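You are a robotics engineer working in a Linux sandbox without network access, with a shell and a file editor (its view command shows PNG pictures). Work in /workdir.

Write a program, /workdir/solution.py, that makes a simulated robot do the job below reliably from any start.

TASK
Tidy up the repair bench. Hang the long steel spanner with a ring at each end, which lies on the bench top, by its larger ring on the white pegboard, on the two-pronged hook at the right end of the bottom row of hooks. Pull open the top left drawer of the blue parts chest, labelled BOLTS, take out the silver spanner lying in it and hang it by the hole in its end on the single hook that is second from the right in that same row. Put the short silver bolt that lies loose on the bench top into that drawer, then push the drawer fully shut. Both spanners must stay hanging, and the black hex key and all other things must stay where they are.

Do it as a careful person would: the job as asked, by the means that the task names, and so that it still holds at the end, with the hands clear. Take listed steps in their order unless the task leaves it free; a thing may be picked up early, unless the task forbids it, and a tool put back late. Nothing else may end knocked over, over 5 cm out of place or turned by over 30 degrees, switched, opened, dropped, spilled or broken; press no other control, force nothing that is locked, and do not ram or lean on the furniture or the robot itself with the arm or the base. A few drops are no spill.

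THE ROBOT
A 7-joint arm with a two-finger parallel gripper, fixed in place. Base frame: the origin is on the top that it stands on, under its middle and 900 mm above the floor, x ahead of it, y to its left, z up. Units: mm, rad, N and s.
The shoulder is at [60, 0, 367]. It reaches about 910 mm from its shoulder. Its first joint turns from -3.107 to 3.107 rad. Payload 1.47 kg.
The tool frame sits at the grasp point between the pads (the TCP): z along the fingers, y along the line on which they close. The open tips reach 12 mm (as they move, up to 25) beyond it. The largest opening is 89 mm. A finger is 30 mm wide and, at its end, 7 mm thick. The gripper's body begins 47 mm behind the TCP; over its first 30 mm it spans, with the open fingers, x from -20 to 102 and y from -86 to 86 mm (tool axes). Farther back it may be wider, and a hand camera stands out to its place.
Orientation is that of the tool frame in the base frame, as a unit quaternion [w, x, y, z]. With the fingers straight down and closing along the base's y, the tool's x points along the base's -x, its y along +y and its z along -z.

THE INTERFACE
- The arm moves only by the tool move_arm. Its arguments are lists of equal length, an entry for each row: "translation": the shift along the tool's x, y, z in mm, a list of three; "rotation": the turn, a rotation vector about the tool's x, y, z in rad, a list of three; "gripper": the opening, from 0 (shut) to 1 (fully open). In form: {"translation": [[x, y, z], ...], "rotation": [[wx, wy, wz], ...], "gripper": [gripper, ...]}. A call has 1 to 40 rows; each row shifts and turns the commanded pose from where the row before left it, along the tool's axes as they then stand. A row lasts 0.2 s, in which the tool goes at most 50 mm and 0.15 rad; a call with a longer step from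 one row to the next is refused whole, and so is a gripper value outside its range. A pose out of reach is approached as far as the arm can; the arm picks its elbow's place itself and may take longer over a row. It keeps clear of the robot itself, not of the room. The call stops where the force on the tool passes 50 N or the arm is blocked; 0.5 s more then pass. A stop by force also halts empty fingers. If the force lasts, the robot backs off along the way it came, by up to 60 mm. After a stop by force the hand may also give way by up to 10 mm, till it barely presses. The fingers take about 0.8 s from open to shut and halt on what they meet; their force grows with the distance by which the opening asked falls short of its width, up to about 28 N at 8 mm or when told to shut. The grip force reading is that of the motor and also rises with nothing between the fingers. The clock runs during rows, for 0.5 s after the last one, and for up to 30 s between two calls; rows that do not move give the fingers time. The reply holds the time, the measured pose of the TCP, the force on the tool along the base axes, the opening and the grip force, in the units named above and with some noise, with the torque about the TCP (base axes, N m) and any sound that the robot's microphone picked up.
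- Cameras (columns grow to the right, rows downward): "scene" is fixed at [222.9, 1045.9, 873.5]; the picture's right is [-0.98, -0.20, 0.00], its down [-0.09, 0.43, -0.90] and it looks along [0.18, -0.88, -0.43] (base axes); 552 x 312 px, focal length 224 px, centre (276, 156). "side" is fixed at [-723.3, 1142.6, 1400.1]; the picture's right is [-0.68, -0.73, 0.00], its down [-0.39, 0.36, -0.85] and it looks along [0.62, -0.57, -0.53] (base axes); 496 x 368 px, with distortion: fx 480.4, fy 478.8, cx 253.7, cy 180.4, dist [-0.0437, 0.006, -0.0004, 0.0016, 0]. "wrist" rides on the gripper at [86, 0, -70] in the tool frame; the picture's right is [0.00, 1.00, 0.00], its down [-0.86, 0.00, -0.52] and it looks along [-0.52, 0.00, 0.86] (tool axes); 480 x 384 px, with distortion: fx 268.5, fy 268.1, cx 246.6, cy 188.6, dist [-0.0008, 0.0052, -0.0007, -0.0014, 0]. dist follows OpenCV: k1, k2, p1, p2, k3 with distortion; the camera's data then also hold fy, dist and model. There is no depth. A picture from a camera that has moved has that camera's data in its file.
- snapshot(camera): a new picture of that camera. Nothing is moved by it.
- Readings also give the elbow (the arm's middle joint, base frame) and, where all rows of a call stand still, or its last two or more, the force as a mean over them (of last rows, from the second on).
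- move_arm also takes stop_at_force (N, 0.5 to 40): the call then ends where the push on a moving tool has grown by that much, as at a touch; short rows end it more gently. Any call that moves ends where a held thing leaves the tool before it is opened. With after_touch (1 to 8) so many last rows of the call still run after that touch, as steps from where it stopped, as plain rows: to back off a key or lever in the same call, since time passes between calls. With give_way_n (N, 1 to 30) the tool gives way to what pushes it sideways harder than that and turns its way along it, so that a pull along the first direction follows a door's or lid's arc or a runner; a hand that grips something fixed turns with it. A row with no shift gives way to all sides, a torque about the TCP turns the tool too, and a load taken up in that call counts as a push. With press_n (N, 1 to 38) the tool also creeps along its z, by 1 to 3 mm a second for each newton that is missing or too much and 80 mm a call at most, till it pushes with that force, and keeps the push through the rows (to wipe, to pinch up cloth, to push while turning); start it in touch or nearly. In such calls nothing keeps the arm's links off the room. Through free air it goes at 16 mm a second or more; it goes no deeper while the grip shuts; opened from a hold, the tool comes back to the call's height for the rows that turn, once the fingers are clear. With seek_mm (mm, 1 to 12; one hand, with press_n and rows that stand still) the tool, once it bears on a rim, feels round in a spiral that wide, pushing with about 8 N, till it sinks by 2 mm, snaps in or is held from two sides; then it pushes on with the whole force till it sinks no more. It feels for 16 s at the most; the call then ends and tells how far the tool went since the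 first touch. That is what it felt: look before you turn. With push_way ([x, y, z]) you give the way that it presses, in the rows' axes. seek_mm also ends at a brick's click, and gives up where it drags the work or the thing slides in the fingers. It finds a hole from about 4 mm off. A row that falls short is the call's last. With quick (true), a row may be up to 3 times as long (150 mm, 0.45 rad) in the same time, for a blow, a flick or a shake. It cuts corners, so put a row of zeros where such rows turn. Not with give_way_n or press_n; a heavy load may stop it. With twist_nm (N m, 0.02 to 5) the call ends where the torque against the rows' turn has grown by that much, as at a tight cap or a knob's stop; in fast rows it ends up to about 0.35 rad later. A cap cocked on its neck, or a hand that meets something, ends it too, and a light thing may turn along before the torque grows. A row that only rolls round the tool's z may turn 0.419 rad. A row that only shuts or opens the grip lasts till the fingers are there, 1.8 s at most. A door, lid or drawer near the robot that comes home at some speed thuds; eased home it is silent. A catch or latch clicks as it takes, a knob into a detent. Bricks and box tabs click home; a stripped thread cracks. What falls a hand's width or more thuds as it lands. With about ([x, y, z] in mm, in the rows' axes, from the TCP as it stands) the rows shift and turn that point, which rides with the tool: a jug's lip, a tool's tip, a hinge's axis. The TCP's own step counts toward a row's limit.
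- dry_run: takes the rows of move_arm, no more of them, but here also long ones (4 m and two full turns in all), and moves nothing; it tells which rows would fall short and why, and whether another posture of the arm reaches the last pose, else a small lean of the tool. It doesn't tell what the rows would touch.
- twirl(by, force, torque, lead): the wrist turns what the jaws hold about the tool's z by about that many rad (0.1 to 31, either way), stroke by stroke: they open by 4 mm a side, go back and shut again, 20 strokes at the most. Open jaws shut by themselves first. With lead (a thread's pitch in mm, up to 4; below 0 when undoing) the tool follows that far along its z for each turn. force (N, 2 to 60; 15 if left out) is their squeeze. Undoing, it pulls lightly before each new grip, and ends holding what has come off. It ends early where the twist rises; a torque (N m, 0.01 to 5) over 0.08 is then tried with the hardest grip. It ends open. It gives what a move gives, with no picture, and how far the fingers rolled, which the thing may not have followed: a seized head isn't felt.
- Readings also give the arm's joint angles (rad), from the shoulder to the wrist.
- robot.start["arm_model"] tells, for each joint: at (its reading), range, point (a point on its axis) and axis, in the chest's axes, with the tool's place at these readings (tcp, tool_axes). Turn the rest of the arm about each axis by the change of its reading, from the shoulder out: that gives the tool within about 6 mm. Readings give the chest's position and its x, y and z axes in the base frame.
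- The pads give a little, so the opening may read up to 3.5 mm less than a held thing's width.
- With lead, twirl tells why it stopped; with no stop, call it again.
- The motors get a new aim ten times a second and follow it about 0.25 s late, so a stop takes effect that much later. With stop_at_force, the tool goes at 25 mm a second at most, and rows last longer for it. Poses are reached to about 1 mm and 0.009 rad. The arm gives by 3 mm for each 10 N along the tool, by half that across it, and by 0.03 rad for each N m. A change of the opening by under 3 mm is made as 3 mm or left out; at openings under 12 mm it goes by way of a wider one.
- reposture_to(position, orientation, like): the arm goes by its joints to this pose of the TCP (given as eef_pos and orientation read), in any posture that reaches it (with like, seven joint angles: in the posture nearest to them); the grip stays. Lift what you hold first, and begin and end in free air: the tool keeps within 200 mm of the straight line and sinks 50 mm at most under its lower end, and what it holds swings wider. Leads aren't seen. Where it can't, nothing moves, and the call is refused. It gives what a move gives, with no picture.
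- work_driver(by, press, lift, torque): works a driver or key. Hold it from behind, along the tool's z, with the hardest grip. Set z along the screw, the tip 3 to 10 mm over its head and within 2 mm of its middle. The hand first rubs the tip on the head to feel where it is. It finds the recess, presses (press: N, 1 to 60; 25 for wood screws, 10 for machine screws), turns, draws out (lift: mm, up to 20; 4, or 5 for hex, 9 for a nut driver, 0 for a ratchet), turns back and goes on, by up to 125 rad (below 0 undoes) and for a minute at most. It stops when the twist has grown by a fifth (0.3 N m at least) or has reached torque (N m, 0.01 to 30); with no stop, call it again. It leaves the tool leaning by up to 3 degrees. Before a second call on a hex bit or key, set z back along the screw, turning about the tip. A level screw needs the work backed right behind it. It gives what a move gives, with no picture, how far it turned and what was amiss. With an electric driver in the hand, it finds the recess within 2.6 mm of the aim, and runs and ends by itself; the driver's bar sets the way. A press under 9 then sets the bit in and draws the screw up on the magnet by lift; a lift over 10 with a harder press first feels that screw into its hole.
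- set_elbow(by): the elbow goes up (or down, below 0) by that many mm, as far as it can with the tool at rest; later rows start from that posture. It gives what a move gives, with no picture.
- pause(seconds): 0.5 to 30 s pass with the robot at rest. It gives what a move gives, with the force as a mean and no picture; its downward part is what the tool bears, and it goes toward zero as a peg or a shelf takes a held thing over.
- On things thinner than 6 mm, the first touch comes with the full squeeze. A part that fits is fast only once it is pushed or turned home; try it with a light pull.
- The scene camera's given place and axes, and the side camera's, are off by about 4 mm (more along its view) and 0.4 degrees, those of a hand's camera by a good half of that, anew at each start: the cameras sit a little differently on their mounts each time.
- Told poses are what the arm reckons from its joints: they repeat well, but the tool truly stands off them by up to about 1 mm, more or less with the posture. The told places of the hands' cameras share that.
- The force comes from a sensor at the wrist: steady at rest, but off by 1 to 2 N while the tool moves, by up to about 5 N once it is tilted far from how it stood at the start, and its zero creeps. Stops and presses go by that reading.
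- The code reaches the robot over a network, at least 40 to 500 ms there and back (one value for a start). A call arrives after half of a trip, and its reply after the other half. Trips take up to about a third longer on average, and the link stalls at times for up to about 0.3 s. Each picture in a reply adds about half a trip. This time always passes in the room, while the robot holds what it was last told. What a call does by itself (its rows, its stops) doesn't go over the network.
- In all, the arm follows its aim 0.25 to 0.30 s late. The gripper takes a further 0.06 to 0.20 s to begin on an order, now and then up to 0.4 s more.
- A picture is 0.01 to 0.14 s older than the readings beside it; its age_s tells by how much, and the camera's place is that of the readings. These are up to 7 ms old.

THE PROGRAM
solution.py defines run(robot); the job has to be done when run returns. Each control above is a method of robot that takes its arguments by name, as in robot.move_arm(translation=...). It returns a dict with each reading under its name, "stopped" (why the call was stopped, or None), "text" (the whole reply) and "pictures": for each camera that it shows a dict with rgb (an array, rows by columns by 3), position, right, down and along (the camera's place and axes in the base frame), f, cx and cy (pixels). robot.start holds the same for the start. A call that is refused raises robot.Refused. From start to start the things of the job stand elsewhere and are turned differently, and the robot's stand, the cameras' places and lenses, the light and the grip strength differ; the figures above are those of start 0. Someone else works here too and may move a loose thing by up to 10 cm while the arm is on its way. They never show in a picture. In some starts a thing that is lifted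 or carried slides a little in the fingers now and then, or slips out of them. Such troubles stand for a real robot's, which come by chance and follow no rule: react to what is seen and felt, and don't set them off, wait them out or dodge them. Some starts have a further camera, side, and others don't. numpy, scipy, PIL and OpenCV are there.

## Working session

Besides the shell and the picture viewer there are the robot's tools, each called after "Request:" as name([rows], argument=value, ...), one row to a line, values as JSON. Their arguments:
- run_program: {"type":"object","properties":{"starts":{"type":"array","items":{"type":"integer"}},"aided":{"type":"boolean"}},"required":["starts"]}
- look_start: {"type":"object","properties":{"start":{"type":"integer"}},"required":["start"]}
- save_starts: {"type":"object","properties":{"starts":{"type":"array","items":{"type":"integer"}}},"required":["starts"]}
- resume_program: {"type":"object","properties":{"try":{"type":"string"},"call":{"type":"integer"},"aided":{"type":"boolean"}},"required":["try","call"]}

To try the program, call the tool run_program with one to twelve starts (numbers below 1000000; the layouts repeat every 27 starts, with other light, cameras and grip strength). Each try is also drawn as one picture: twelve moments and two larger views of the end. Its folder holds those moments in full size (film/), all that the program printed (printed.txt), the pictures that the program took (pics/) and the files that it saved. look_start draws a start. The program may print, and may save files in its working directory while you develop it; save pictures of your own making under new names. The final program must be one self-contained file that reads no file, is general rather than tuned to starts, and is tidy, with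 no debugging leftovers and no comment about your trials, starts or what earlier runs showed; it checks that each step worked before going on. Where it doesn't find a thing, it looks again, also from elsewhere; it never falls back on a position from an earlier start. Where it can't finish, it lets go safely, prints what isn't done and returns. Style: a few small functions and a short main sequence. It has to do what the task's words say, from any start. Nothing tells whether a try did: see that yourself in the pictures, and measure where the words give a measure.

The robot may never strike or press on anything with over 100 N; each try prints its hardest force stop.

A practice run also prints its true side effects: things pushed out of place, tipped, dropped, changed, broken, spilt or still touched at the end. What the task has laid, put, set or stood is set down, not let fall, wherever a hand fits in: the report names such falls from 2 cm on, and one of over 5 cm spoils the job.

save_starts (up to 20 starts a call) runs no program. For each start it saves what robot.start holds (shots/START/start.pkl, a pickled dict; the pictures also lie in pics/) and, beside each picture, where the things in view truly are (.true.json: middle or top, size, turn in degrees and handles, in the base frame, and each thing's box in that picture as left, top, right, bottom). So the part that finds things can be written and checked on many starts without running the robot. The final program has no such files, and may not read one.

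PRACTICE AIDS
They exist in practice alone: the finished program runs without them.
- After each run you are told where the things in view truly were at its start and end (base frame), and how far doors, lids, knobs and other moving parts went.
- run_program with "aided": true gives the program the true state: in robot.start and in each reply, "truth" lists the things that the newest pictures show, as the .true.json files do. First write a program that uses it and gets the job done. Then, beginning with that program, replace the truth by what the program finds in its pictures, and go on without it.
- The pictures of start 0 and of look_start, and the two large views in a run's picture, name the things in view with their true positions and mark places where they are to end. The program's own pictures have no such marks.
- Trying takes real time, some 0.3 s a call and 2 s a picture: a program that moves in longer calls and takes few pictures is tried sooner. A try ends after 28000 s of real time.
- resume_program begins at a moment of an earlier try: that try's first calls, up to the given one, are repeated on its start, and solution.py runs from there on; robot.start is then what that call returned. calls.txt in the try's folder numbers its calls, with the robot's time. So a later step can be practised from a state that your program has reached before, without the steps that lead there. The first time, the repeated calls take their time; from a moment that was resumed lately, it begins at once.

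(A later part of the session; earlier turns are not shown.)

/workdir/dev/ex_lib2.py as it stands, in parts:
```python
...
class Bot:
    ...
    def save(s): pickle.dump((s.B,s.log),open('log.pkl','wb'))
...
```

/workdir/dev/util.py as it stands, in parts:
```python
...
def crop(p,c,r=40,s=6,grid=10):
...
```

Request:
run_program(starts=[128,129,130,131,132,133,134,135,136,137])

```text
start 128: the program ran to its end; ended at 370 s after 152 calls; force stops 0; side effects: none; picture: runs/037_start128/film.png
truly, at the start (base frame, mm): 19 mm ring spanner middle [450.0, -29.0, 3.0], turned 180.0 degrees; bottom right pegboard hook top [382.0, -371.0, 723.0], turned -180.0 degrees; bolts drawer middle [315.0, -310.0, 297.0], slid to 0.0 (shut 0.0, open 120.0); spanner middle [336.0, -314.0, 284.0], turned -122.0 degrees; bottom third pegboard hook top [636.0, -378.0, 723.0], turned -180.0 degrees; axle bolt middle [592.0, 0.0, 9.0], turned 122.0 degrees; bolts drawer top [315.0, -290.0, 278.0], turned -180.0 degrees
truly, at the end (base frame, mm): 19 mm ring spanner middle [371.0, -367.0, 634.0], turned -2.0 degrees; bottom right pegboard hook top [382.0, -371.0, 723.0], turned -180.0 degrees; bolts drawer middle [315.0, -310.0, 297.0], slid to 0.0 (shut 0.0, open 120.0); spanner middle [636.0, -358.0, 642.0], turned 91.0 degrees; bottom third pegboard hook top [636.0, -378.0, 723.0], turned -180.0 degrees; axle bolt middle [316.0, -290.0, 289.0], turned 59.0 degrees; caps drawer middle [315.0, -310.0, 207.0], slid to 0.0 (shut 0.0, open 120.0); nuts drawer middle [120.0, -310.0, 297.0], slid to 0.0 (shut 0.0, open 120.0); links drawer middle [120.0, -310.0, 207.0], slid to 0.0 (shut 0.0, open 120.0); spokes drawer middle [315.0, -310.0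, 117.0], slid to 0.0 (shut 0.0, open 120.0); pads drawer middle [120.0, -310.0, 117.0], slid to 0.0 (shut 0.0, open 120.0); stem spacer middle [315.0, -280.0, 16.0], turned -72.0 degrees; spacers drawer middle [315.0, -310.0, 28.0], slid to 0.0 (shut 0.0, open 120.0); stem spacer middle [365.0, -280.0, 16.0], turned -105.0 degrees; stem spacer middle [265.0, -280.0, 16.0], turned -75.0 degrees; inner tube box middle [550.0, -379.0, 588.0], turned -180.0 degrees
truly, parts that move: bolts drawer slides from 0 (shut) to 120 (open) mm: 0 at the start, 0 to 120 on the way, 0 at the end; caps drawer slides from 0 (shut) to 120 (open) mm: 0 at the start, 0 to 0 on the way, 0 at the end; spokes drawer slides from 0 (shut) to 120 (open) mm: 0 at the start, 0 to 0 on the way, 0 at the end; spacers drawer slides from 0 (shut) to 120 (open) mm: 0 at the start, 0 to 0 on the way, 0 at the end; pads drawer slides from 0 (shut) to 120 (open) mm: 0 at the start, 0 to 0 on the way, 0 at the end; links drawer slides from 0 (shut) to 120 (open) mm: 0 at the start, 0 to 0 on the way, 0 at the end; bearings drawer slides from 0 (shut) to 120 (open) mm: 0 at the start, 0 to 0 on the way, 0 at the end; nuts drawer slides from 0 (shut) to 120 (open) mm: 0 at the start, 0 to 0 on the way, 0 at the end
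The bench is tidy.

start 129: the program ran to its end; ended at 422 s after 154 calls; force stops 0; side effects: none; picture: runs/037_start129/film.png
truly, at the start (base frame, mm): 19 mm ring spanner middle [268.0, -156.0, 3.0], turned -45.0 degrees; bottom right pegboard hook top [558.0, 37.0, 723.0], turned -45.0 degrees; bolts drawer middle [562.0, -53.0, 297.0], slid to 0.0 (shut 0.0, open 120.0); bottom third pegboard hook top [383.0, 222.0, 723.0], turned -45.0 degrees; axle bolt middle [222.0, -93.0, 9.0], turned -21.0 degrees; inner tube box middle [445.0, 162.0, 588.0], turned -45.0 degrees; brake pads box middle [360.0, 247.0, 558.0], turned -45.0 degrees; 13 mm ring spanner middle [563.0, 42.0, 854.0], turned -45.0 degrees; 15 mm ring spanner middle [437.0, 168.0, 848.0], turned -45.0 degrees; caps drawer middle [562.0, -53.0, 207.0], slid to 0.0 (shut 0.0, open 120.0); nuts drawer middle [700.0, -191.0, 297.0], slid to 0.0 (shut 0.0, open 120.0)
truly, at the end (base frame, mm): 19 mm ring spanner middle [550.0, 42.0, 633.0], turned 131.0 degrees; bottom right pegboard hook top [558.0, 37.0, 723.0], turned -45.0 degrees; bolts drawer middle [562.0, -53.0, 297.0], slid to -0.0 (shut 0.0, open 120.0); spanner middle [369.0, 207.0, 642.0], turned -137.0 degrees; bottom third pegboard hook top [383.0, 222.0, 723.0], turned -45.0 degrees; axle bolt middle [557.0, -58.0, 289.0], turned -105.0 degrees; caps drawer middle [562.0, -53.0, 207.0], slid to 0.0 (shut 0.0, open 120.0); nuts drawer middle [700.0, -191.0, 297.0], slid to 0.0 (shut 0.0, open 120.0); links drawer middle [700.0, -191.0, 207.0], slid to 0.0 (shut 0.0, open 120.0); spokes drawer middle [562.0, -53.0, 117.0], slid to 0.0 (shut 0.0, open 120.0); pads drawer middle [700.0, -191.0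, 117.0], slid to 0.0 (shut 0.0, open 120.0); stem spacer middle [541.0, -74.0, 16.0], turned 63.0 degrees; spacers drawer middle [562.0, -53.0, 28.0], slid to 0.0 (shut 0.0, open 120.0); stem spacer middle [506.0, -39.0, 16.0], turned 30.0 degrees; stem spacer middle [576.0, -110.0, 16.0], turned 60.0 degrees; inner tube box middle [445.0, 162.0, 588.0], turned -45.0 degrees
truly, parts that move: bolts drawer slides from 0 (shut) to 120 (open) mm: 0 at the start, 0 to 120 on the way, -0 at the end; caps drawer slides from 0 (shut) to 120 (open) mm: 0 at the start, 0 to 0 on the way, 0 at the end; nuts drawer slides from 0 (shut) to 120 (open) mm: 0 at the start, 0 to 0 on the way, 0 at the end; spokes drawer slides from 0 (shut) to 120 (open) mm: 0 at the start, 0 to 0 on the way, 0 at the end; spacers drawer slides from 0 (shut) to 120 (open) mm: 0 at the start, 0 to 0 on the way, 0 at the end; links drawer slides from 0 (shut) to 120 (open) mm: 0 at the start, 0 to 0 on the way, 0 at the end; pads drawer slides from 0 (shut) to 120 (open) mm: 0 at the start, 0 to 0 on the way, 0 at the end; bearings drawer slides from 0 (shut) to 120 (open) mm: 0 at the start, 0 to 0 on the way, 0 at the end
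The bench is tidy.

start 130: the program ran to its end; ended at 554 s after 221 calls; force stops 0; side effects: loose bolt tipped; picture: runs/037_start130/film.png
truly, at the start (base frame, mm): 19 mm ring spanner middle [79.0, -300.0, 3.0], turned -90.0 degrees; bottom right pegboard hook top [421.0, -368.0, 723.0], turned -90.0 degrees; bolts drawer middle [360.0, -435.0, 297.0], slid to 0.0 (shut 0.0, open 120.0); spanner middle [335.0, -436.0, 284.0], turned -90.0 degrees; bottom third pegboard hook top [428.0, -114.0, 723.0], turned -90.0 degrees; axle bolt middle [-2.0, -204.0, 9.0], turned -44.0 degrees; brake pads box middle [429.0, -80.0, 558.0], turned -90.0 degrees; patches box middle [429.0, 200.0, 541.0], turned -90.0 degrees; inner tube box middle [429.0, -200.0, 588.0], turned -90.0 degrees; 17 mm ring spanner middle [421.0, 190.0, 842.0], turned -90.0 degrees; 15 mm ring spanner middle [428.0, -191.0, 848.0], turned -90.0 degrees
truly, at the end (base frame, mm): 19 mm ring spanner middle [421.0, -358.0, 634.0], turned -93.0 degrees; bottom right pegboard hook top [421.0, -368.0, 723.0], turned -90.0 degrees; bolts drawer middle [360.0, -435.0, 297.0], slid to -0.0 (shut 0.0, open 120.0); spanner middle [407.0, -115.0, 642.0], turned -155.0 degrees; bottom third pegboard hook top [428.0, -114.0, 723.0], turned -90.0 degrees; axle bolt middle [342.0, -434.0, 286.0], turned 174.0 degrees; caps drawer middle [360.0, -435.0, 207.0], slid to 0.0 (shut 0.0, open 120.0); nuts drawer middle [360.0, -630.0, 297.0], slid to 0.0 (shut 0.0, open 120.0); links drawer middle [360.0, -630.0, 207.0], slid to 0.0 (shut 0.0, open 120.0); spokes drawer middle [360.0, -435.0, 117.0], slid to 0.0 (shut 0.0, open 120.0); pads drawer middle [360.0, -630.0, 117.0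], slid to 0.0 (shut 0.0, open 120.0); stem spacer middle [330.0, -435.0, 16.0], turned 18.0 degrees; spacers drawer middle [360.0, -435.0, 28.0], slid to 0.0 (shut 0.0, open 120.0); stem spacer middle [330.0, -485.0, 16.0], turned 15.0 degrees; stem spacer middle [330.0, -385.0, 16.0], turned -15.0 degrees; inner tube box middle [429.0, -200.0, 588.0], turned -90.0 degrees
truly, parts that move: bolts drawer slides from 0 (shut) to 120 (open) mm: 0 at the start, 0 to 120 on the way, -0 at the end; caps drawer slides from 0 (shut) to 120 (open) mm: 0 at the start, 0 to 0 on the way, 0 at the end; spokes drawer slides from 0 (shut) to 120 (open) mm: 0 at the start, 0 to 0 on the way, 0 at the end; nuts drawer slides from 0 (shut) to 120 (open) mm: 0 at the start, 0 to 0 on the way, 0 at the end; spacers drawer slides from 0 (shut) to 120 (open) mm: 0 at the start, 0 to 0 on the way, 0 at the end; links drawer slides from 0 (shut) to 120 (open) mm: 0 at the start, 0 to 0 on the way, 0 at the end; pads drawer slides from 0 (shut) to 120 (open) mm: 0 at the start, 0 to 0 on the way, 0 at the end; bearings drawer slides from 0 (shut) to 120 (open) mm: 0 at the start, 0 to 0 on the way, 0 at the end
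Trouble: the ring spanner slipped out of the fingers
Trouble: the bolt slipped out of the fingers
The bench is tidy.

start 131: the program ran to its end; ended at 451 s after 188 calls; force stops 0; side effects: none; picture: runs/037_start131/film.png
truly, at the start (base frame, mm): 19 mm ring spanner middle [339.0, 298.0, 3.0], turned -135.0 degrees; bottom right pegboard hook top [532.0, 8.0, 723.0], turned -135.0 degrees; bolts drawer middle [442.0, 4.0, 297.0], slid to 0.0 (shut 0.0, open 120.0); bottom third pegboard hook top [717.0, 182.0, 723.0], turned -135.0 degrees; axle bolt middle [455.0, 444.0, 9.0], turned 26.0 degrees; inner tube box middle [657.0, 121.0, 588.0], turned -135.0 degrees; 13 mm ring spanner middle [537.0, 3.0, 854.0], turned -135.0 degrees; nuts drawer middle [304.0, -134.0, 297.0], slid to 0.0 (shut 0.0, open 120.0); caps drawer middle [442.0, 4.0, 207.0], slid to 0.0 (shut 0.0, open 120.0); 15 mm ring spanner middle [663.0, 129.0, 848.0], turned -135.0 degrees; brake pads box middle [742.0, 206.0, 558.0], turned -135.0 degrees; links drawer middle [304.0, -134.0, 207.0], slid to 0.0 (shut 0.0, open 120.0)
truly, at the end (base frame, mm): 19 mm ring spanner middle [524.0, 3.0, 634.0], turned 45.0 degrees; bottom right pegboard hook top [532.0, 8.0, 723.0], turned -135.0 degrees; bolts drawer middle [442.0, 4.0, 297.0], slid to 0.0 (shut 0.0, open 120.0); spanner middle [702.0, 197.0, 642.0], turned 140.0 degrees; bottom third pegboard hook top [717.0, 182.0, 723.0], turned -135.0 degrees; axle bolt middle [438.0, 8.0, 289.0], turned 105.0 degrees; caps drawer middle [442.0, 4.0, 207.0], slid to 0.0 (shut 0.0, open 120.0); nuts drawer middle [304.0, -134.0, 297.0], slid to 0.0 (shut 0.0, open 120.0); links drawer middle [304.0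, -134.0, 207.0], slid to 0.0 (shut 0.0, open 120.0); spokes drawer middle [442.0, 4.0, 117.0], slid to 0.0 (shut 0.0, open 120.0); pads drawer middle [304.0, -134.0, 117.0], slid to 0.0 (shut 0.0, open 120.0); stem spacer middle [421.0, 25.0, 16.0], turned -27.0 degrees; spacers drawer middle [442.0, 4.0, 28.0], slid to 0.0 (shut 0.0, open 120.0); stem spacer middle [456.0, 60.0, 16.0], turned -60.0 degrees; stem spacer middle [385.0, -11.0, 16.0], turned -30.0 degrees; inner tube box middle [657.0, 121.0, 588.0], turned -135.0 degrees
truly, parts that move: bolts drawer slides from 0 (shut) to 120 (open) mm: 0 at the start, 0 to 120 on the way, 0 at the end; nuts drawer slides from 0 (shut) to 120 (open) mm: 0 at the start, 0 to 0 on the way, 0 at the end; caps drawer slides from 0 (shut) to 120 (open) mm: 0 at the start, 0 to 0 on the way, 0 at the end; links drawer slides from 0 (shut) to 120 (open) mm: 0 at the start, 0 to 0 on the way, 0 at the end; spokes drawer slides from 0 (shut) to 120 (open) mm: 0 at the start, 0 to 0 on the way, 0 at the end; spacers drawer slides from 0 (shut) to 120 (open) mm: 0 at the start, 0 to 0 on the way, 0 at the end; pads drawer slides from 0 (shut) to 120 (open) mm: 0 at the start, 0 to 0 on the way, 0 at the end; bearings drawer slides from 0 (shut) to 120 (open) mm: 0 at the start, 0 to 0 on the way, 0 at the end
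Trouble: the ring spanner does not show where it was
The bench is tidy.

start 132: the program ran to its end; ended at 684 s after 261 calls; force stops 0; side effects: none; picture: runs/037_start132/film.png
truly, at the start (base frame, mm): 19 mm ring spanner middle [268.0, -156.0, 3.0], turned -45.0 degrees; bottom right pegboard hook top [558.0, 37.0, 723.0], turned -45.0 degrees; bolts drawer middle [562.0, -53.0, 297.0], slid to 0.0 (shut 0.0, open 120.0); bottom third pegboard hook top [383.0, 222.0, 723.0], turned -45.0 degrees; axle bolt middle [290.0, -22.0, 9.0], turned 80.0 degrees; inner tube box middle [445.0, 162.0, 588.0], turned -45.0 degrees; brake pads box middle [360.0, 247.0, 558.0], turned -45.0 degrees; 15 mm ring spanner middle [437.0, 168.0, 848.0], turned -45.0 degrees; 13 mm ring spanner middle [563.0, 42.0, 854.0], turned -45.0 degrees; 10 mm ring spanner middle [222.0, 383.0, 662.0], turned -45.0 degrees
truly, at the end (base frame, mm): 19 mm ring spanner middle [548.0, 42.0, 634.0], turned 132.0 degrees; bottom right pegboard hook top [558.0, 37.0, 723.0], turned -45.0 degrees; bolts drawer middle [562.0, -53.0, 297.0], slid to 0.0 (shut 0.0, open 120.0); spanner middle [370.0, 206.0, 642.0], turned -112.0 degrees; bottom third pegboard hook top [383.0, 222.0, 723.0], turned -45.0 degrees; axle bolt middle [540.0, -76.0, 289.0], turned 45.0 degrees; caps drawer middle [562.0, -53.0, 207.0], slid to 0.0 (shut 0.0, open 120.0); nuts drawer middle [700.0, -191.0, 297.0], slid to 0.0 (shut 0.0, open 120.0); links drawer middle [700.0, -191.0, 207.0], slid to 0.0 (shut 0.0, open 120.0); spokes drawer middle [562.0, -53.0, 117.0], slid to 0.0 (shut 0.0, open 120.0); pads drawer middle [700.0, -191.0, 117.0], slid to 0.0 (shut 0.0, open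 120.0); stem spacer middle [541.0, -74.0, 16.0], turned 63.0 degrees; spacers drawer middle [562.0, -53.0, 28.0], slid to 0.0 (shut 0.0, open 120.0); stem spacer middle [506.0, -39.0, 16.0], turned 30.0 degrees; stem spacer middle [576.0, -110.0, 16.0], turned 60.0 degrees; inner tube box middle [445.0, 162.0, 588.0], turned -45.0 degrees
truly, parts that move: bolts drawer slides from 0 (shut) to 120 (open) mm: 0 at the start, 0 to 120 on the way, 0 at the end; caps drawer slides from 0 (shut) to 120 (open) mm: 0 at the start, 0 to 0 on the way, 0 at the end; spokes drawer slides from 0 (shut) to 120 (open) mm: 0 at the start, 0 to 0 on the way, 0 at the end; nuts drawer slides from 0 (shut) to 120 (open) mm: 0 at the start, 0 to 0 on the way, 0 at the end; spacers drawer slides from 0 (shut) to 120 (open) mm: 0 at the start, 0 to 0 on the way, 0 at the end; links drawer slides from 0 (shut) to 120 (open) mm: 0 at the start, 0 to 0 on the way, 0 at the end; pads drawer slides from 0 (shut) to 120 (open) mm: 0 at the start, 0 to 0 on the way, 0 at the end; bearings drawer slides from 0 (shut) to 120 (open) mm: 0 at the start, 0 to 0 on the way, 0 at the end
Trouble: the silver spanner slipped out of the fingers
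Trouble: the silver spanner slipped out of the fingers
Trouble: the arm found no way
The bench is tidy.

start 133: the program ran to its end; ended at 457 s after 171 calls; force stops 0; side effects: none; picture: runs/037_start133/film.png
truly, at the start (base frame, mm): 19 mm ring spanner middle [450.0, -29.0, 3.0], turned 180.0 degrees; bottom right pegboard hook top [382.0, -371.0, 723.0], turned -180.0 degrees; bolts drawer middle [315.0, -310.0, 297.0], slid to 0.0 (shut 0.0, open 120.0); spanner middle [314.0, -285.0, 284.0], turned -180.0 degrees; bottom third pegboard hook top [636.0, -378.0, 723.0], turned -180.0 degrees; axle bolt middle [673.0, -40.0, 9.0], turned -68.0 degrees; bolts drawer top [315.0, -290.0, 278.0], turned -180.0 degrees
truly, at the end (base frame, mm): 19 mm ring spanner middle [370.0, -368.0, 634.0], turned -2.0 degrees; bottom right pegboard hook top [382.0, -371.0, 723.0], turned -180.0 degrees; bolts drawer middle [315.0, -310.0, 297.0], slid to 0.0 (shut 0.0, open 120.0); spanner middle [636.0, -358.0, 642.0], turned 86.0 degrees; bottom third pegboard hook top [636.0, -378.0, 723.0], turned -180.0 degrees; axle bolt middle [316.0, -280.0, 289.0], turned -60.0 degrees; caps drawer middle [315.0, -310.0, 207.0], slid to 0.0 (shut 0.0, open 120.0); nuts drawer middle [120.0, -310.0, 297.0], slid to 0.0 (shut 0.0, open 120.0); links drawer middle [120.0, -310.0, 207.0], slid to 0.0 (shut 0.0, open 120.0); spokes drawer middle [315.0, -310.0, 117.0], slid to 0.0 (shut 0.0, open 120.0); pads drawer middle [120.0, -310.0, 117.0], slid to 0.0 (shut 0.0, open 120.0); stem spacer middle [315.0, -280.0, 16.0], turned -72.0 degrees; spacers drawer middle [315.0, -310.0, 28.0], slid to 0.0 (shut 0.0, open 120.0); stem spacer middle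 [265.0, -280.0, 16.0], turned -75.0 degrees; stem spacer middle [365.0, -280.0, 16.0], turned -105.0 degrees; inner tube box middle [550.0, -379.0, 588.0], turned -180.0 degrees
truly, parts that move: bolts drawer slides from 0 (shut) to 120 (open) mm: 0 at the start, 0 to 120 on the way, 0 at the end; caps drawer slides from 0 (shut) to 120 (open) mm: 0 at the start, 0 to 0 on the way, 0 at the end; spokes drawer slides from 0 (shut) to 120 (open) mm: 0 at the start, 0 to 0 on the way, 0 at the end; spacers drawer slides from 0 (shut) to 120 (open) mm: 0 at the start, 0 to 0 on the way, 0 at the end; pads drawer slides from 0 (shut) to 120 (open) mm: 0 at the start, 0 to 0 on the way, 0 at the end; links drawer slides from 0 (shut) to 120 (open) mm: 0 at the start, 0 to 0 on the way, 0 at the end; bearings drawer slides from 0 (shut) to 120 (open) mm: 0 at the start, 0 to 0 on the way, 0 at the end; nuts drawer slides from 0 (shut) to 120 (open) mm: 0 at the start, 0 to 0 on the way, 0 at the end
The bench is tidy.

start 134: the program ran to its end; ended at 814 s after 260 calls; force stops 0; side effects: none; picture: runs/037_start134/film.png
truly, at the start (base frame, mm): 19 mm ring spanner middle [268.0, -156.0, 3.0], turned -45.0 degrees; bottom right pegboard hook top [558.0, 37.0, 723.0], turned -45.0 degrees; bolts drawer middle [562.0, -53.0, 297.0], slid to 0.0 (shut 0.0, open 120.0); bottom third pegboard hook top [383.0, 222.0, 723.0], turned -45.0 degrees; axle bolt middle [242.0, -79.0, 9.0], turned -166.0 degrees; inner tube box middle [445.0, 162.0, 588.0], turned -45.0 degrees; brake pads box middle [360.0, 247.0, 558.0], turned -45.0 degrees; 13 mm ring spanner middle [563.0, 42.0, 854.0], turned -45.0 degrees; 15 mm ring spanner middle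 [437.0, 168.0, 848.0], turned -45.0 degrees; caps drawer middle [562.0, -53.0, 207.0], slid to 0.0 (shut 0.0, open 120.0); nuts drawer middle [700.0, -191.0, 297.0], slid to 0.0 (shut 0.0, open 120.0)
truly, at the end (base frame, mm): 19 mm ring spanner middle [547.0, 42.0, 634.0], turned 134.0 degrees; bottom right pegboard hook top [558.0, 37.0, 723.0], turned -45.0 degrees; bolts drawer middle [562.0, -53.0, 297.0], slid to 0.0 (shut 0.0, open 120.0); spanner middle [368.0, 207.0, 642.0], turned -141.0 degrees; bottom third pegboard hook top [383.0, 222.0, 723.0], turned -45.0 degrees; axle bolt middle [553.0, -117.0, 289.0], turned -142.0 degrees; caps drawer middle [562.0, -53.0, 207.0], slid to 0.0 (shut 0.0, open 120.0); nuts drawer middle [700.0, -191.0, 297.0], slid to 0.0 (shut 0.0, open 120.0); links drawer middle [700.0, -191.0, 207.0], slid to 0.0 (shut 0.0, open 120.0); spokes drawer middle [562.0, -53.0, 117.0], slid to 0.0 (shut 0.0, open 120.0); pads drawer middle [700.0, -191.0, 117.0], slid to 0.0 (shut 0.0, open 120.0); stem spacer middle [541.0, -74.0, 16.0], turned 63.0 degrees; spacers drawer middle [562.0, -53.0, 28.0], slid to 0.0 (shut 0.0, open 120.0); stem spacer middle [576.0, -110.0, 16.0], turned 60.0 degrees; stem spacer middle [506.0, -39.0, 16.0], turned 30.0 degrees; inner tube box middle [445.0, 162.0, 588.0], turned -45.0 degrees
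truly, parts that move: bolts drawer slides from 0 (shut) to 120 (open) mm: 0 at the start, 0 to 120 on the way, 0 at the end; caps drawer slides from 0 (shut) to 120 (open) mm: 0 at the start, 0 to 0 on the way, 0 at the end; nuts drawer slides from 0 (shut) to 120 (open) mm: 0 at the start, 0 to 0 on the way, 0 at the end; spokes drawer slides from 0 (shut) to 120 (open) mm: 0 at the start, 0 to 0 on the way, 0 at the end; spacers drawer slides from 0 (shut) to 120 (open) mm: 0 at the start, 0 to 0 on the way, 0 at the end; links drawer slides from 0 (shut) to 120 (open) mm: 0 at the start, 0 to 0 on the way, 0 at the end; pads drawer slides from 0 (shut) to 120 (open) mm: 0 at the start, 0 to 0 on the way, 0 at the end; bearings drawer slides from 0 (shut) to 120 (open) mm: 0 at the start, 0 to 0 on the way, 0 at the end
Trouble: the silver spanner slipped out of the fingers
Trouble: the hand felt nothing where it should
Trouble: the hand felt nothing where it should
The bench is tidy.

start 135: the program ran to its end; ended at 489 s after 168 calls; force stops 0; side effects: none; picture: runs/037_start135/film.png
truly, at the start (base frame, mm): 19 mm ring spanner middle [339.0, 298.0, 3.0], turned -135.0 degrees; bottom right pegboard hook top [532.0, 8.0, 723.0], turned -135.0 degrees; bolts drawer middle [442.0, 4.0, 297.0], slid to 0.0 (shut 0.0, open 120.0); spanner middle [424.0, 21.0, 284.0], turned -135.0 degrees; bottom third pegboard hook top [717.0, 182.0, 723.0], turned -135.0 degrees; axle bolt middle [369.0, 429.0, 9.0], turned 95.0 degrees; inner tube box middle [657.0, 121.0, 588.0], turned -135.0 degrees; 13 mm ring spanner middle [537.0, 3.0, 854.0], turned -135.0 degrees; nuts drawer middle [304.0, -134.0, 297.0], slid to 0.0 (shut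 0.0, open 120.0); caps drawer middle [442.0, 4.0, 207.0], slid to 0.0 (shut 0.0, open 120.0); 15 mm ring spanner middle [663.0, 129.0, 848.0], turned -135.0 degrees; brake pads box middle [742.0, 206.0, 558.0], turned -135.0 degrees; links drawer middle [304.0, -134.0, 207.0], slid to 0.0 (shut 0.0, open 120.0)
truly, at the end (base frame, mm): 19 mm ring spanner middle [525.0, 1.0, 634.0], turned 45.0 degrees; bottom right pegboard hook top [532.0, 8.0, 723.0], turned -135.0 degrees; bolts drawer middle [442.0, 4.0, 297.0], slid to 0.0 (shut 0.0, open 120.0); spanner middle [703.0, 197.0, 642.0], turned 127.0 degrees; bottom third pegboard hook top [717.0, 182.0, 723.0], turned -135.0 degrees; axle bolt middle [428.0, 18.0, 289.0], turned 105.0 degrees; caps drawer middle [442.0, 4.0, 207.0], slid to 0.0 (shut 0.0, open 120.0); nuts drawer middle [304.0, -134.0, 297.0], slid to 0.0 (shut 0.0, open 120.0); links drawer middle [304.0, -134.0, 207.0], slid to 0.0 (shut 0.0, open 120.0); spokes drawer middle [442.0, 4.0, 117.0], slid to 0.0 (shut 0.0, open 120.0); pads drawer middle [304.0, -134.0, 117.0], slid to 0.0 (shut 0.0, open 120.0); stem spacer middle [421.0, 25.0, 16.0], turned -27.0 degrees; spacers drawer middle [442.0, 4.0, 28.0], slid to 0.0 (shut 0.0, open 120.0); stem spacer middle [385.0, -11.0, 16.0], turned -30.0 degrees; stem spacer middle [456.0, 60.0, 16.0], turned -60.0 degrees; inner tube box middle [657.0, 121.0, 588.0], turned -135.0 degrees
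truly, parts that move: bolts drawer slides from 0 (shut) to 120 (open) mm: 0 at the start, 0 to 120 on the way, 0 at the end; nuts drawer slides from 0 (shut) to 120 (open) mm: 0 at the start, 0 to 0 on the way, 0 at the end; caps drawer slides from 0 (shut) to 120 (open) mm: 0 at the start, 0 to 0 on the way, 0 at the end; links drawer slides from 0 (shut) to 120 (open) mm: 0 at the start, 0 to 0 on the way, 0 at the end; spokes drawer slides from 0 (shut) to 120 (open) mm: 0 at the start, 0 to 0 on the way, 0 at the end; spacers drawer slides from 0 (shut) to 120 (open) mm: 0 at the start, 0 to 0 on the way, 0 at the end; pads drawer slides from 0 (shut) to 120 (open) mm: 0 at the start, 0 to 0 on the way, 0 at the end; bearings drawer slides from 0 (shut) to 120 (open) mm: 0 at the start, 0 to 0 on the way, 0 at the end
The bench is tidy.

start 136: the program ran to its end; ended at 468 s after 165 calls; force stops 0; side effects: none; picture: runs/037_start136/film.png
truly, at the start (base frame, mm): 19 mm ring spanner middle [300.0, 79.0, 3.0], turned 0.0 degrees; bottom right pegboard hook top [368.0, 421.0, 723.0], turned 0.0 degrees; bolts drawer middle [435.0, 360.0, 297.0], slid to 0.0 (shut 0.0, open 120.0); spanner middle [436.0, 335.0, 284.0], turned 0.0 degrees; bottom third pegboard hook top [114.0, 428.0, 723.0], turned 0.0 degrees; axle bolt middle [257.0, 264.0, 9.0], turned -26.0 degrees; inner tube box middle [200.0, 429.0, 588.0], turned 0.0 degrees
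truly, at the end (base frame, mm): 19 mm ring spanner middle [359.0, 421.0, 633.0], turned -179.0 degrees; bottom right pegboard hook top [368.0, 421.0, 723.0], turned 0.0 degrees; bolts drawer middle [435.0, 360.0, 297.0], slid to 0.0 (shut 0.0, open 120.0); spanner middle [114.0, 408.0, 642.0], turned -89.0 degrees; bottom third pegboard hook top [114.0, 428.0, 723.0], turned 0.0 degrees; axle bolt middle [435.0, 331.0, 289.0], turned 90.0 degrees; caps drawer middle [435.0, 360.0, 207.0], slid to 0.0 (shut 0.0, open 120.0); nuts drawer middle [630.0, 360.0, 297.0], slid to 0.0 (shut 0.0, open 120.0); links drawer middle [630.0, 360.0, 207.0], slid to 0.0 (shut 0.0, open 120.0); spokes drawer middle [435.0, 360.0, 117.0], slid to 0.0 (shut 0.0, open 120.0); pads drawer middle [630.0, 360.0, 117.0], slid to 0.0 (shut 0.0, open 120.0); stem spacer middle [435.0, 330.0, 16.0], turned 108.0 degrees; spacers drawer middle [435.0, 360.0, 28.0], slid to 0.0 (shut 0.0, open 120.0); stem spacer middle [385.0, 330.0, 16.0], turned 75.0 degrees; stem spacer middle [485.0, 330.0, 16.0], turned 105.0 degrees; inner tube box middle [200.0, 429.0, 588.0], turned 0.0 degrees
truly, parts that move: bolts drawer slides from 0 (shut) to 120 (open) mm: 0 at the start, 0 to 120 on the way, 0 at the end; caps drawer slides from 0 (shut) to 120 (open) mm: 0 at the start, 0 to 0 on the way, 0 at the end; spokes drawer slides from 0 (shut) to 120 (open) mm: 0 at the start, 0 to 0 on the way, 0 at the end; nuts drawer slides from 0 (shut) to 120 (open) mm: 0 at the start, 0 to 0 on the way, 0 at the end; spacers drawer slides from 0 (shut) to 120 (open) mm: 0 at the start, 0 to 0 on the way, 0 at the end; pads drawer slides from 0 (shut) to 120 (open) mm: 0 at the start, 0 to 0 on the way, 0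 at the end; links drawer slides from 0 (shut) to 120 (open) mm: 0 at the start, 0 to 0 on the way, 0 at the end; bearings drawer slides from 0 (shut) to 120 (open) mm: 0 at the start, 0 to 0 on the way, 0 at the end
The bench is tidy.

start 137: the program ran to its end; ended at 436 s after 158 calls; force stops 0; side effects: none; picture: runs/037_start137/film.png
truly, at the start (base frame, mm): 19 mm ring spanner middle [339.0, -368.0, 3.0], turned -45.0 degrees; bottom right pegboard hook top [629.0, -175.0, 723.0], turned -45.0 degrees; bolts drawer middle [633.0, -265.0, 297.0], slid to 0.0 (shut 0.0, open 120.0); bottom third pegboard hook top [454.0, 10.0, 723.0], turned -45.0 degrees; axle bolt middle [260.0, -364.0, 9.0], turned -11.0 degrees; brake pads box middle [431.0, 35.0, 558.0], turned -45.0 degrees; inner tube box middle [515.0, -50.0, 588.0], turned -45.0 degrees; patches box middle [233.0, 233.0, 541.0], turned -45.0 degrees; 15 mm ring spanner middle [508.0, -44.0, 848.0], turned -45.0 degrees; 17 mm ring spanner middle [234.0, 220.0, 842.0], turned -45.0 degrees; 13 mm ring spanner middle [634.0, -170.0, 854.0], turned -45.0 degrees
truly, at the end (base frame, mm): 19 mm ring spanner middle [619.0, -169.0, 634.0], turned 136.0 degrees; bottom right pegboard hook top [629.0, -175.0, 723.0], turned -45.0 degrees; bolts drawer middle [633.0, -265.0, 297.0], slid to 0.0 (shut 0.0, open 120.0); spanner middle [439.0, -6.0, 642.0], turned -136.0 degrees; bottom third pegboard hook top [454.0, 10.0, 723.0], turned -45.0 degrees; axle bolt middle [618.0, -278.0, 289.0], turned 15.0 degrees; caps drawer middle [633.0, -265.0, 207.0], slid to 0.0 (shut 0.0, open 120.0); nuts drawer middle [771.0, -403.0, 297.0], slid to 0.0 (shut 0.0, open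 120.0); links drawer middle [771.0, -403.0, 207.0], slid to 0.0 (shut 0.0, open 120.0); spokes drawer middle [633.0, -265.0, 117.0], slid to 0.0 (shut 0.0, open 120.0); pads drawer middle [771.0, -403.0, 117.0], slid to 0.0 (shut 0.0, open 120.0); stem spacer middle [612.0, -286.0, 16.0], turned 63.0 degrees; spacers drawer middle [633.0, -265.0, 28.0], slid to 0.0 (shut 0.0, open 120.0); inner tube box middle [515.0, -50.0, 588.0], turned -45.0 degrees; stem spacer middle [576.0, -251.0, 16.0], turned 30.0 degrees; stem spacer middle [647.0, -322.0, 16.0], turned 60.0 degrees
truly, parts that move: bolts drawer slides from 0 (shut) to 120 (open) mm: 0 at the start, 0 to 120 on the way, 0 at the end; caps drawer slides from 0 (shut) to 120 (open) mm: 0 at the start, 0 to 0 on the way, 0 at the end; spokes drawer slides from 0 (shut) to 120 (open) mm: 0 at the start, 0 to 0 on the way, 0 at the end; nuts drawer slides from 0 (shut) to 120 (open) mm: 0 at the start, 0 to 0 on the way, 0 at the end; spacers drawer slides from 0 (shut) to 120 (open) mm: 0 at the start, 0 to 0 on the way, 0 at the end; links drawer slides from 0 (shut) to 120 (open) mm: 0 at the start, 0 to 0 on the way, 0 at the end; pads drawer slides from 0 (shut) to 120 (open) mm: 0 at the start, 0 to 0 on the way, 0 at the end; bearings drawer slides from 0 (shut) to 120 (open) mm: 0 at the start, 0 to 0 on the way, 0 at the end
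The bench is tidy.
```

View /workdir/runs/037_start130/film.png

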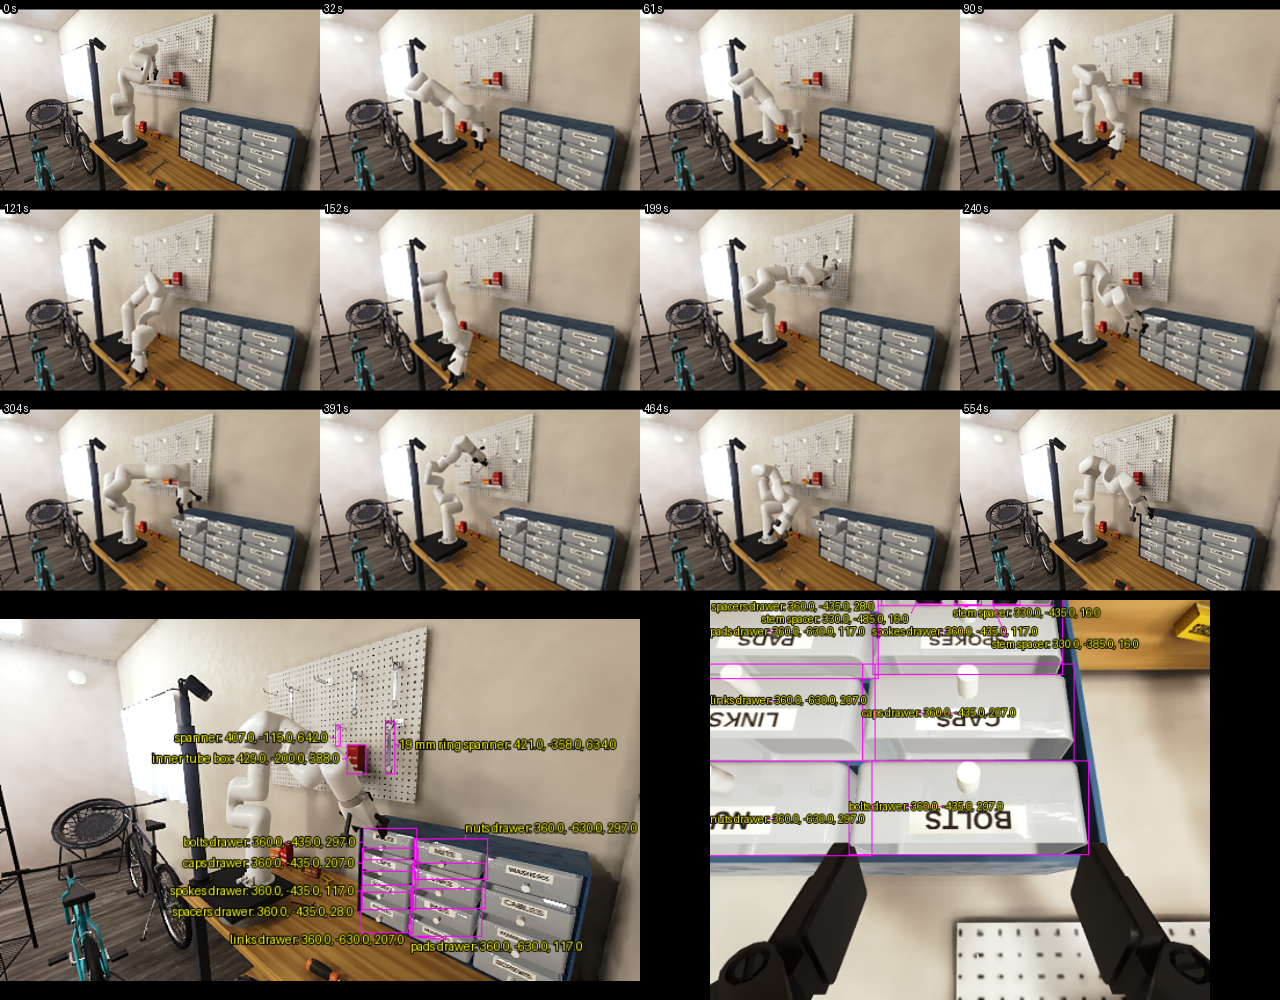

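```bash
cd /workdir && ls runs/037_start130 runs/037_start130/film && sed -n 150,225p runs/037_start130/calls.txt | cut -c1-220
```

```text
runs/037_start130:
calls.txt
film
film.png
pics
printed.txt
solution.py

runs/037_start130/film:
00_0s.png
01_32s.png
02_61s.png
03_90s.png
04_121s.png
05_152s.png
06_199s.png
07_240s.png
08_304s.png
09_391s.png
10_464s.png
11_554s.png
150 381.2 s snapshot
151 386.1 s move_arm
152 386.2 s snapshot
153 390.8 s move_arm
154 391.9 s move_arm
155 395.1 s move_arm
156 403.1 s move_arm
157 404.9 s move_arm
158 406.1 s move_arm
159 409.4 s move_arm
160 410.6 s move_arm
161 410.8 s snapshot
162 414.8 s move_arm
163 417.7 s move_arm
164 417.8 s snapshot
165 423.0 s reposture_to
166 424.9 s move_arm
167 425.0 s snapshot
168 426.8 s move_arm
169 431.5 s move_arm
170 431.6 s snapshot
171 433.9 s move_arm
172 436.5 s move_arm
173 437.6 s move_arm
174 439.0 s move_arm
175 445.2 s move_arm
176 446.2 s move_arm
177 448.9 s move_arm
178 451.6 s move_arm
179 453.5 s move_arm
180 453.6 s snapshot
181 464.0 s reposture_to
182 465.4 s reposture_to
183 466.9 s reposture_to
184 468.3 s reposture_to
185 469.8 s reposture_to
186 469.9 s snapshot
187 471.7 s move_arm
188 476.4 s move_arm
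189 476.5 s snapshot
190 478.8 s move_arm
191 481.4 s move_arm
192 482.5 s move_arm
193 483.8 s move_arm
194 489.9 s move_arm
195 494.3 s move_arm
196 496.2 s move_arm
197 502.0 s move_arm
198 504.3 s move_arm
199 505.4 s move_arm
200 511.3 s move_arm
201 513.9 s move_arm
202 515.8 s move_arm
203 517.3 s reposture_to
204 519.2 s move_arm
205 520.6 s move_arm
206 520.7 s snapshot
207 522.6 s reposture_to
208 524.1 s reposture_to
209 525.6 s reposture_to
210 527.0 s reposture_to
211 528.1 s move_arm
212 528.2 s snapshot
213 530.5 s move_arm
214 535.3 s move_arm
215 536.8 s move_arm
216 542.1 s move_arm
217 546.5 s move_arm
218 547.8 s move_arm
219 552.6 s move_arm
220 554.3 s move_arm
221 554.4 s snapshot
```

```bash
cd /workdir && cat dev/z_log.py | head -90; grep -l slipped runs/*/printed.txt | wc -l; grep -c slipped runs/*/printed.txt | grep -v ':0' | tr '\n' ' '
```

```text
# ======== development only
import pickle, sys, time
np.set_printoptions(precision=1, suppress=True, linewidth=200)
_S = {"views": [], "fits": [], "calls": [], "holds": []}
def LOG(*a):
    with open("dbg.txt", "a") as f: print(*a, file=f)
def _who(d=2):
    f = sys._getframe(d); names = []
    while f and len(names) < 3:
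        if f.f_code.co_name not in ("w", "<lambda>", "persist", "run", "_run", "<listcomp>", "picture", "view", "fit_thing", "either_way", "_see_hold"): names.append(f.f_code.co_name)
        f = f.f_back
    return "<".join(names[:2])
def _pp(T): return f"{T[:3,3]} yaw {np.degrees(yaw_of(T)):.1f}"
_refine = refine
def refine(views, outline, pose, spread, trials=1500):
    P, s = _refine(views, outline, pose, spread, trials)
    D = np.linalg.inv(pose) @ P
    LOG(f"   FIT#{len(_S['fits'])}", _who(), f"score {s:.2f}", "at", _pp(P), "d", D[:3, 3], np.degrees(Rotation.from_matrix(D[:3, :3]).as_rotvec()))
    _S["fits"].append((_who(), s, [(np.uint8(v.rgb), v.project(place(P, outline(v, pose)))) for v in views[-3:]]))
    return P, s
_cand = candidates
def candidates(view, thing, surface, count):
    c = _cand(view, thing, surface, count)
    LOG("   CAND", thing.name, *[f"| {_pp(p)} {s:.2f}" for p, s in c[:3]])
    return c
class _R:
    def __init__(s, r): s.r, s.start, s.Refused, s.n, s.bot = r, r.start, r.Refused, 0, None
    def __getattr__(s, name):
        def w(**k):
            try: r = getattr(s.r, name)(**k)
            except s.Refused as e:
                LOG("REFUSED", name, str(e)[:150], np.round(k.get("like", 0), 2).tolist()); raise
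            s.n += 1; b = s.bot
            if s.n > 1500: raise RuntimeError("too many calls")
            if name == "snapshot":
                _S["views"].append((s.n, _who(), b.origin, b.tool, b.lens, r))
                for t in r.get("truth", []):
                    if t["name"] in ("19 mm ring spanner", "spanner", "axle bolt"):
                        LOG("     truth", t["name"], place(np.linalg.inv(b.origin), t["centre"]), round(t["yaw"] - np.degrees(yaw_of(b.origin))), t.get("tilt"))
                return r
            _S['calls'].append((s.n, name, _who(), k, {a: v for a, v in r.items() if a not in ('pictures', 'truth')}, b.origin, b.drawer, b.thing and b.thing.name, b.held))
            extra = [f"{a}: {str(v)[:90]}" for a, v in r.items() if "reach" in a or "sound" in a or "heard" in a]
            q = np.round(r["joint angles"], 1).tolist()
            LOG(s.n, f"{r['time_s']:.0f}s", _who(), len(k["translation"]) if name == "move_arm" else "R", place(np.linalg.inv(b.origin), r["eef_pos"]),
                "F", b.origin[:3, :3].T @ r["contact_force"], "op", r["opening"], r["finger_force"], q if name != "move_arm" else "", (r["stopped"] or "")[:75], *extra)
            return r
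        return w
_see_hold = see_hold
def see_hold(bot):
    v = _see_hold(bot); r = _S["views"][-1][5]
    t = [t for t in r.get("truth", []) if t["name"] == {"ring spanner": "19 mm ring spanner", "silver spanner": "spanner"}[bot.thing.name]]
    mid = place(bot.tool @ bot.held, bot.thing.middle)
    LOG("   HOLD ring in tool", bot.held[:3, 3], "pitch %.1f" % np.degrees(np.arcsin(bot.held[2, 0])), *[f"true-believed (tool) {bot.tool[:3, :3].T @ (x['centre'] - mid)}" for x in t])
    return v
_touch = Bot.touch
def _t(self, pose, way, force):
    r = _touch(self, pose, way, force); LOG("   TOUCH", _who(), "%.1f" % r); return r
Bot.touch = _t
_init = Bot.__init__
def _i(self, robot):
    robot.bot = self; _init(self, robot)
Bot.__init__ = _i
_print = print
def print(*a, **k):
    _print(*a, **k)
    if "file" not in k: LOG("PRINT", *a)
_run = run
def run(robot):
    r = _R(robot); _S['start'] = robot.start
    try: _run(r)
    finally:
        pickle.dump(_S, open("log.pkl", "wb")); LOG("cpu", time.process_time())
39
runs/009_start0/printed.txt:1 runs/011_start1/printed.txt:3 runs/011_start3/printed.txt:1 runs/012_start0/printed.txt:2 runs/012_start4/printed.txt:3 runs/013_start1/printed.txt:1 runs/013_start11/printed.txt:2 runs/013_start20/printed.txt:1 runs/013_start21/printed.txt:1 runs/014_start20/printed.txt:1 runs/014_start21/printed.txt:1 runs/015_start0/printed.txt:2 runs/015_start21/printed.txt:1 runs/016_start28/printed.txt:1 runs/019_start46/printed.txt:4 runs/019_start49/printed.txt:2 runs/019_start50/printed.txt:2 runs/019_start53/printed.txt:3 runs/019_start54/printed.txt:6 runs/020_start49/printed.txt:3 runs/020_start50/printed.txt:2 runs/020_start53/printed.txt:3 runs/020_start54/printed.txt:1 runs/020_start55/printed.txt:1 runs/020_start60/printed.txt:1 runs/021_start109/printed.txt:1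 runs/021_start112/printed.txt:4 runs/021_start115/printed.txt:1 runs/027_start109/printed.txt:1 runs/027_start201/printed.txt:6 runs/028_start118/printed.txt:2 runs/028_start120/printed.txt:1 runs/028_start124/printed.txt:4 runs/028_start125/printed.txt:1 runs/029_start124/printed.txt:1 runs/036_start124/printed.txt:1 runs/037_start130/printed.txt:2 runs/037_start132/printed.txt:2 runs/037_start134/printed.txt:1 
```

```bash
cd /workdir && python - <<'E'
from PIL import Image
import glob
ims=[]
for s in range(128,138):
    im=Image.open(f'runs/037_start{s}/film.png').convert('RGB')
    ims.append(im.crop((0,610,640,990)))
W=Image.new('RGB',(640*3,380*4))
for k,im in enumerate(ims): W.paste(im,(640*(k%3),380*(k//3)))
W.save('v/a.png')
E
```

```text
(no output)
```

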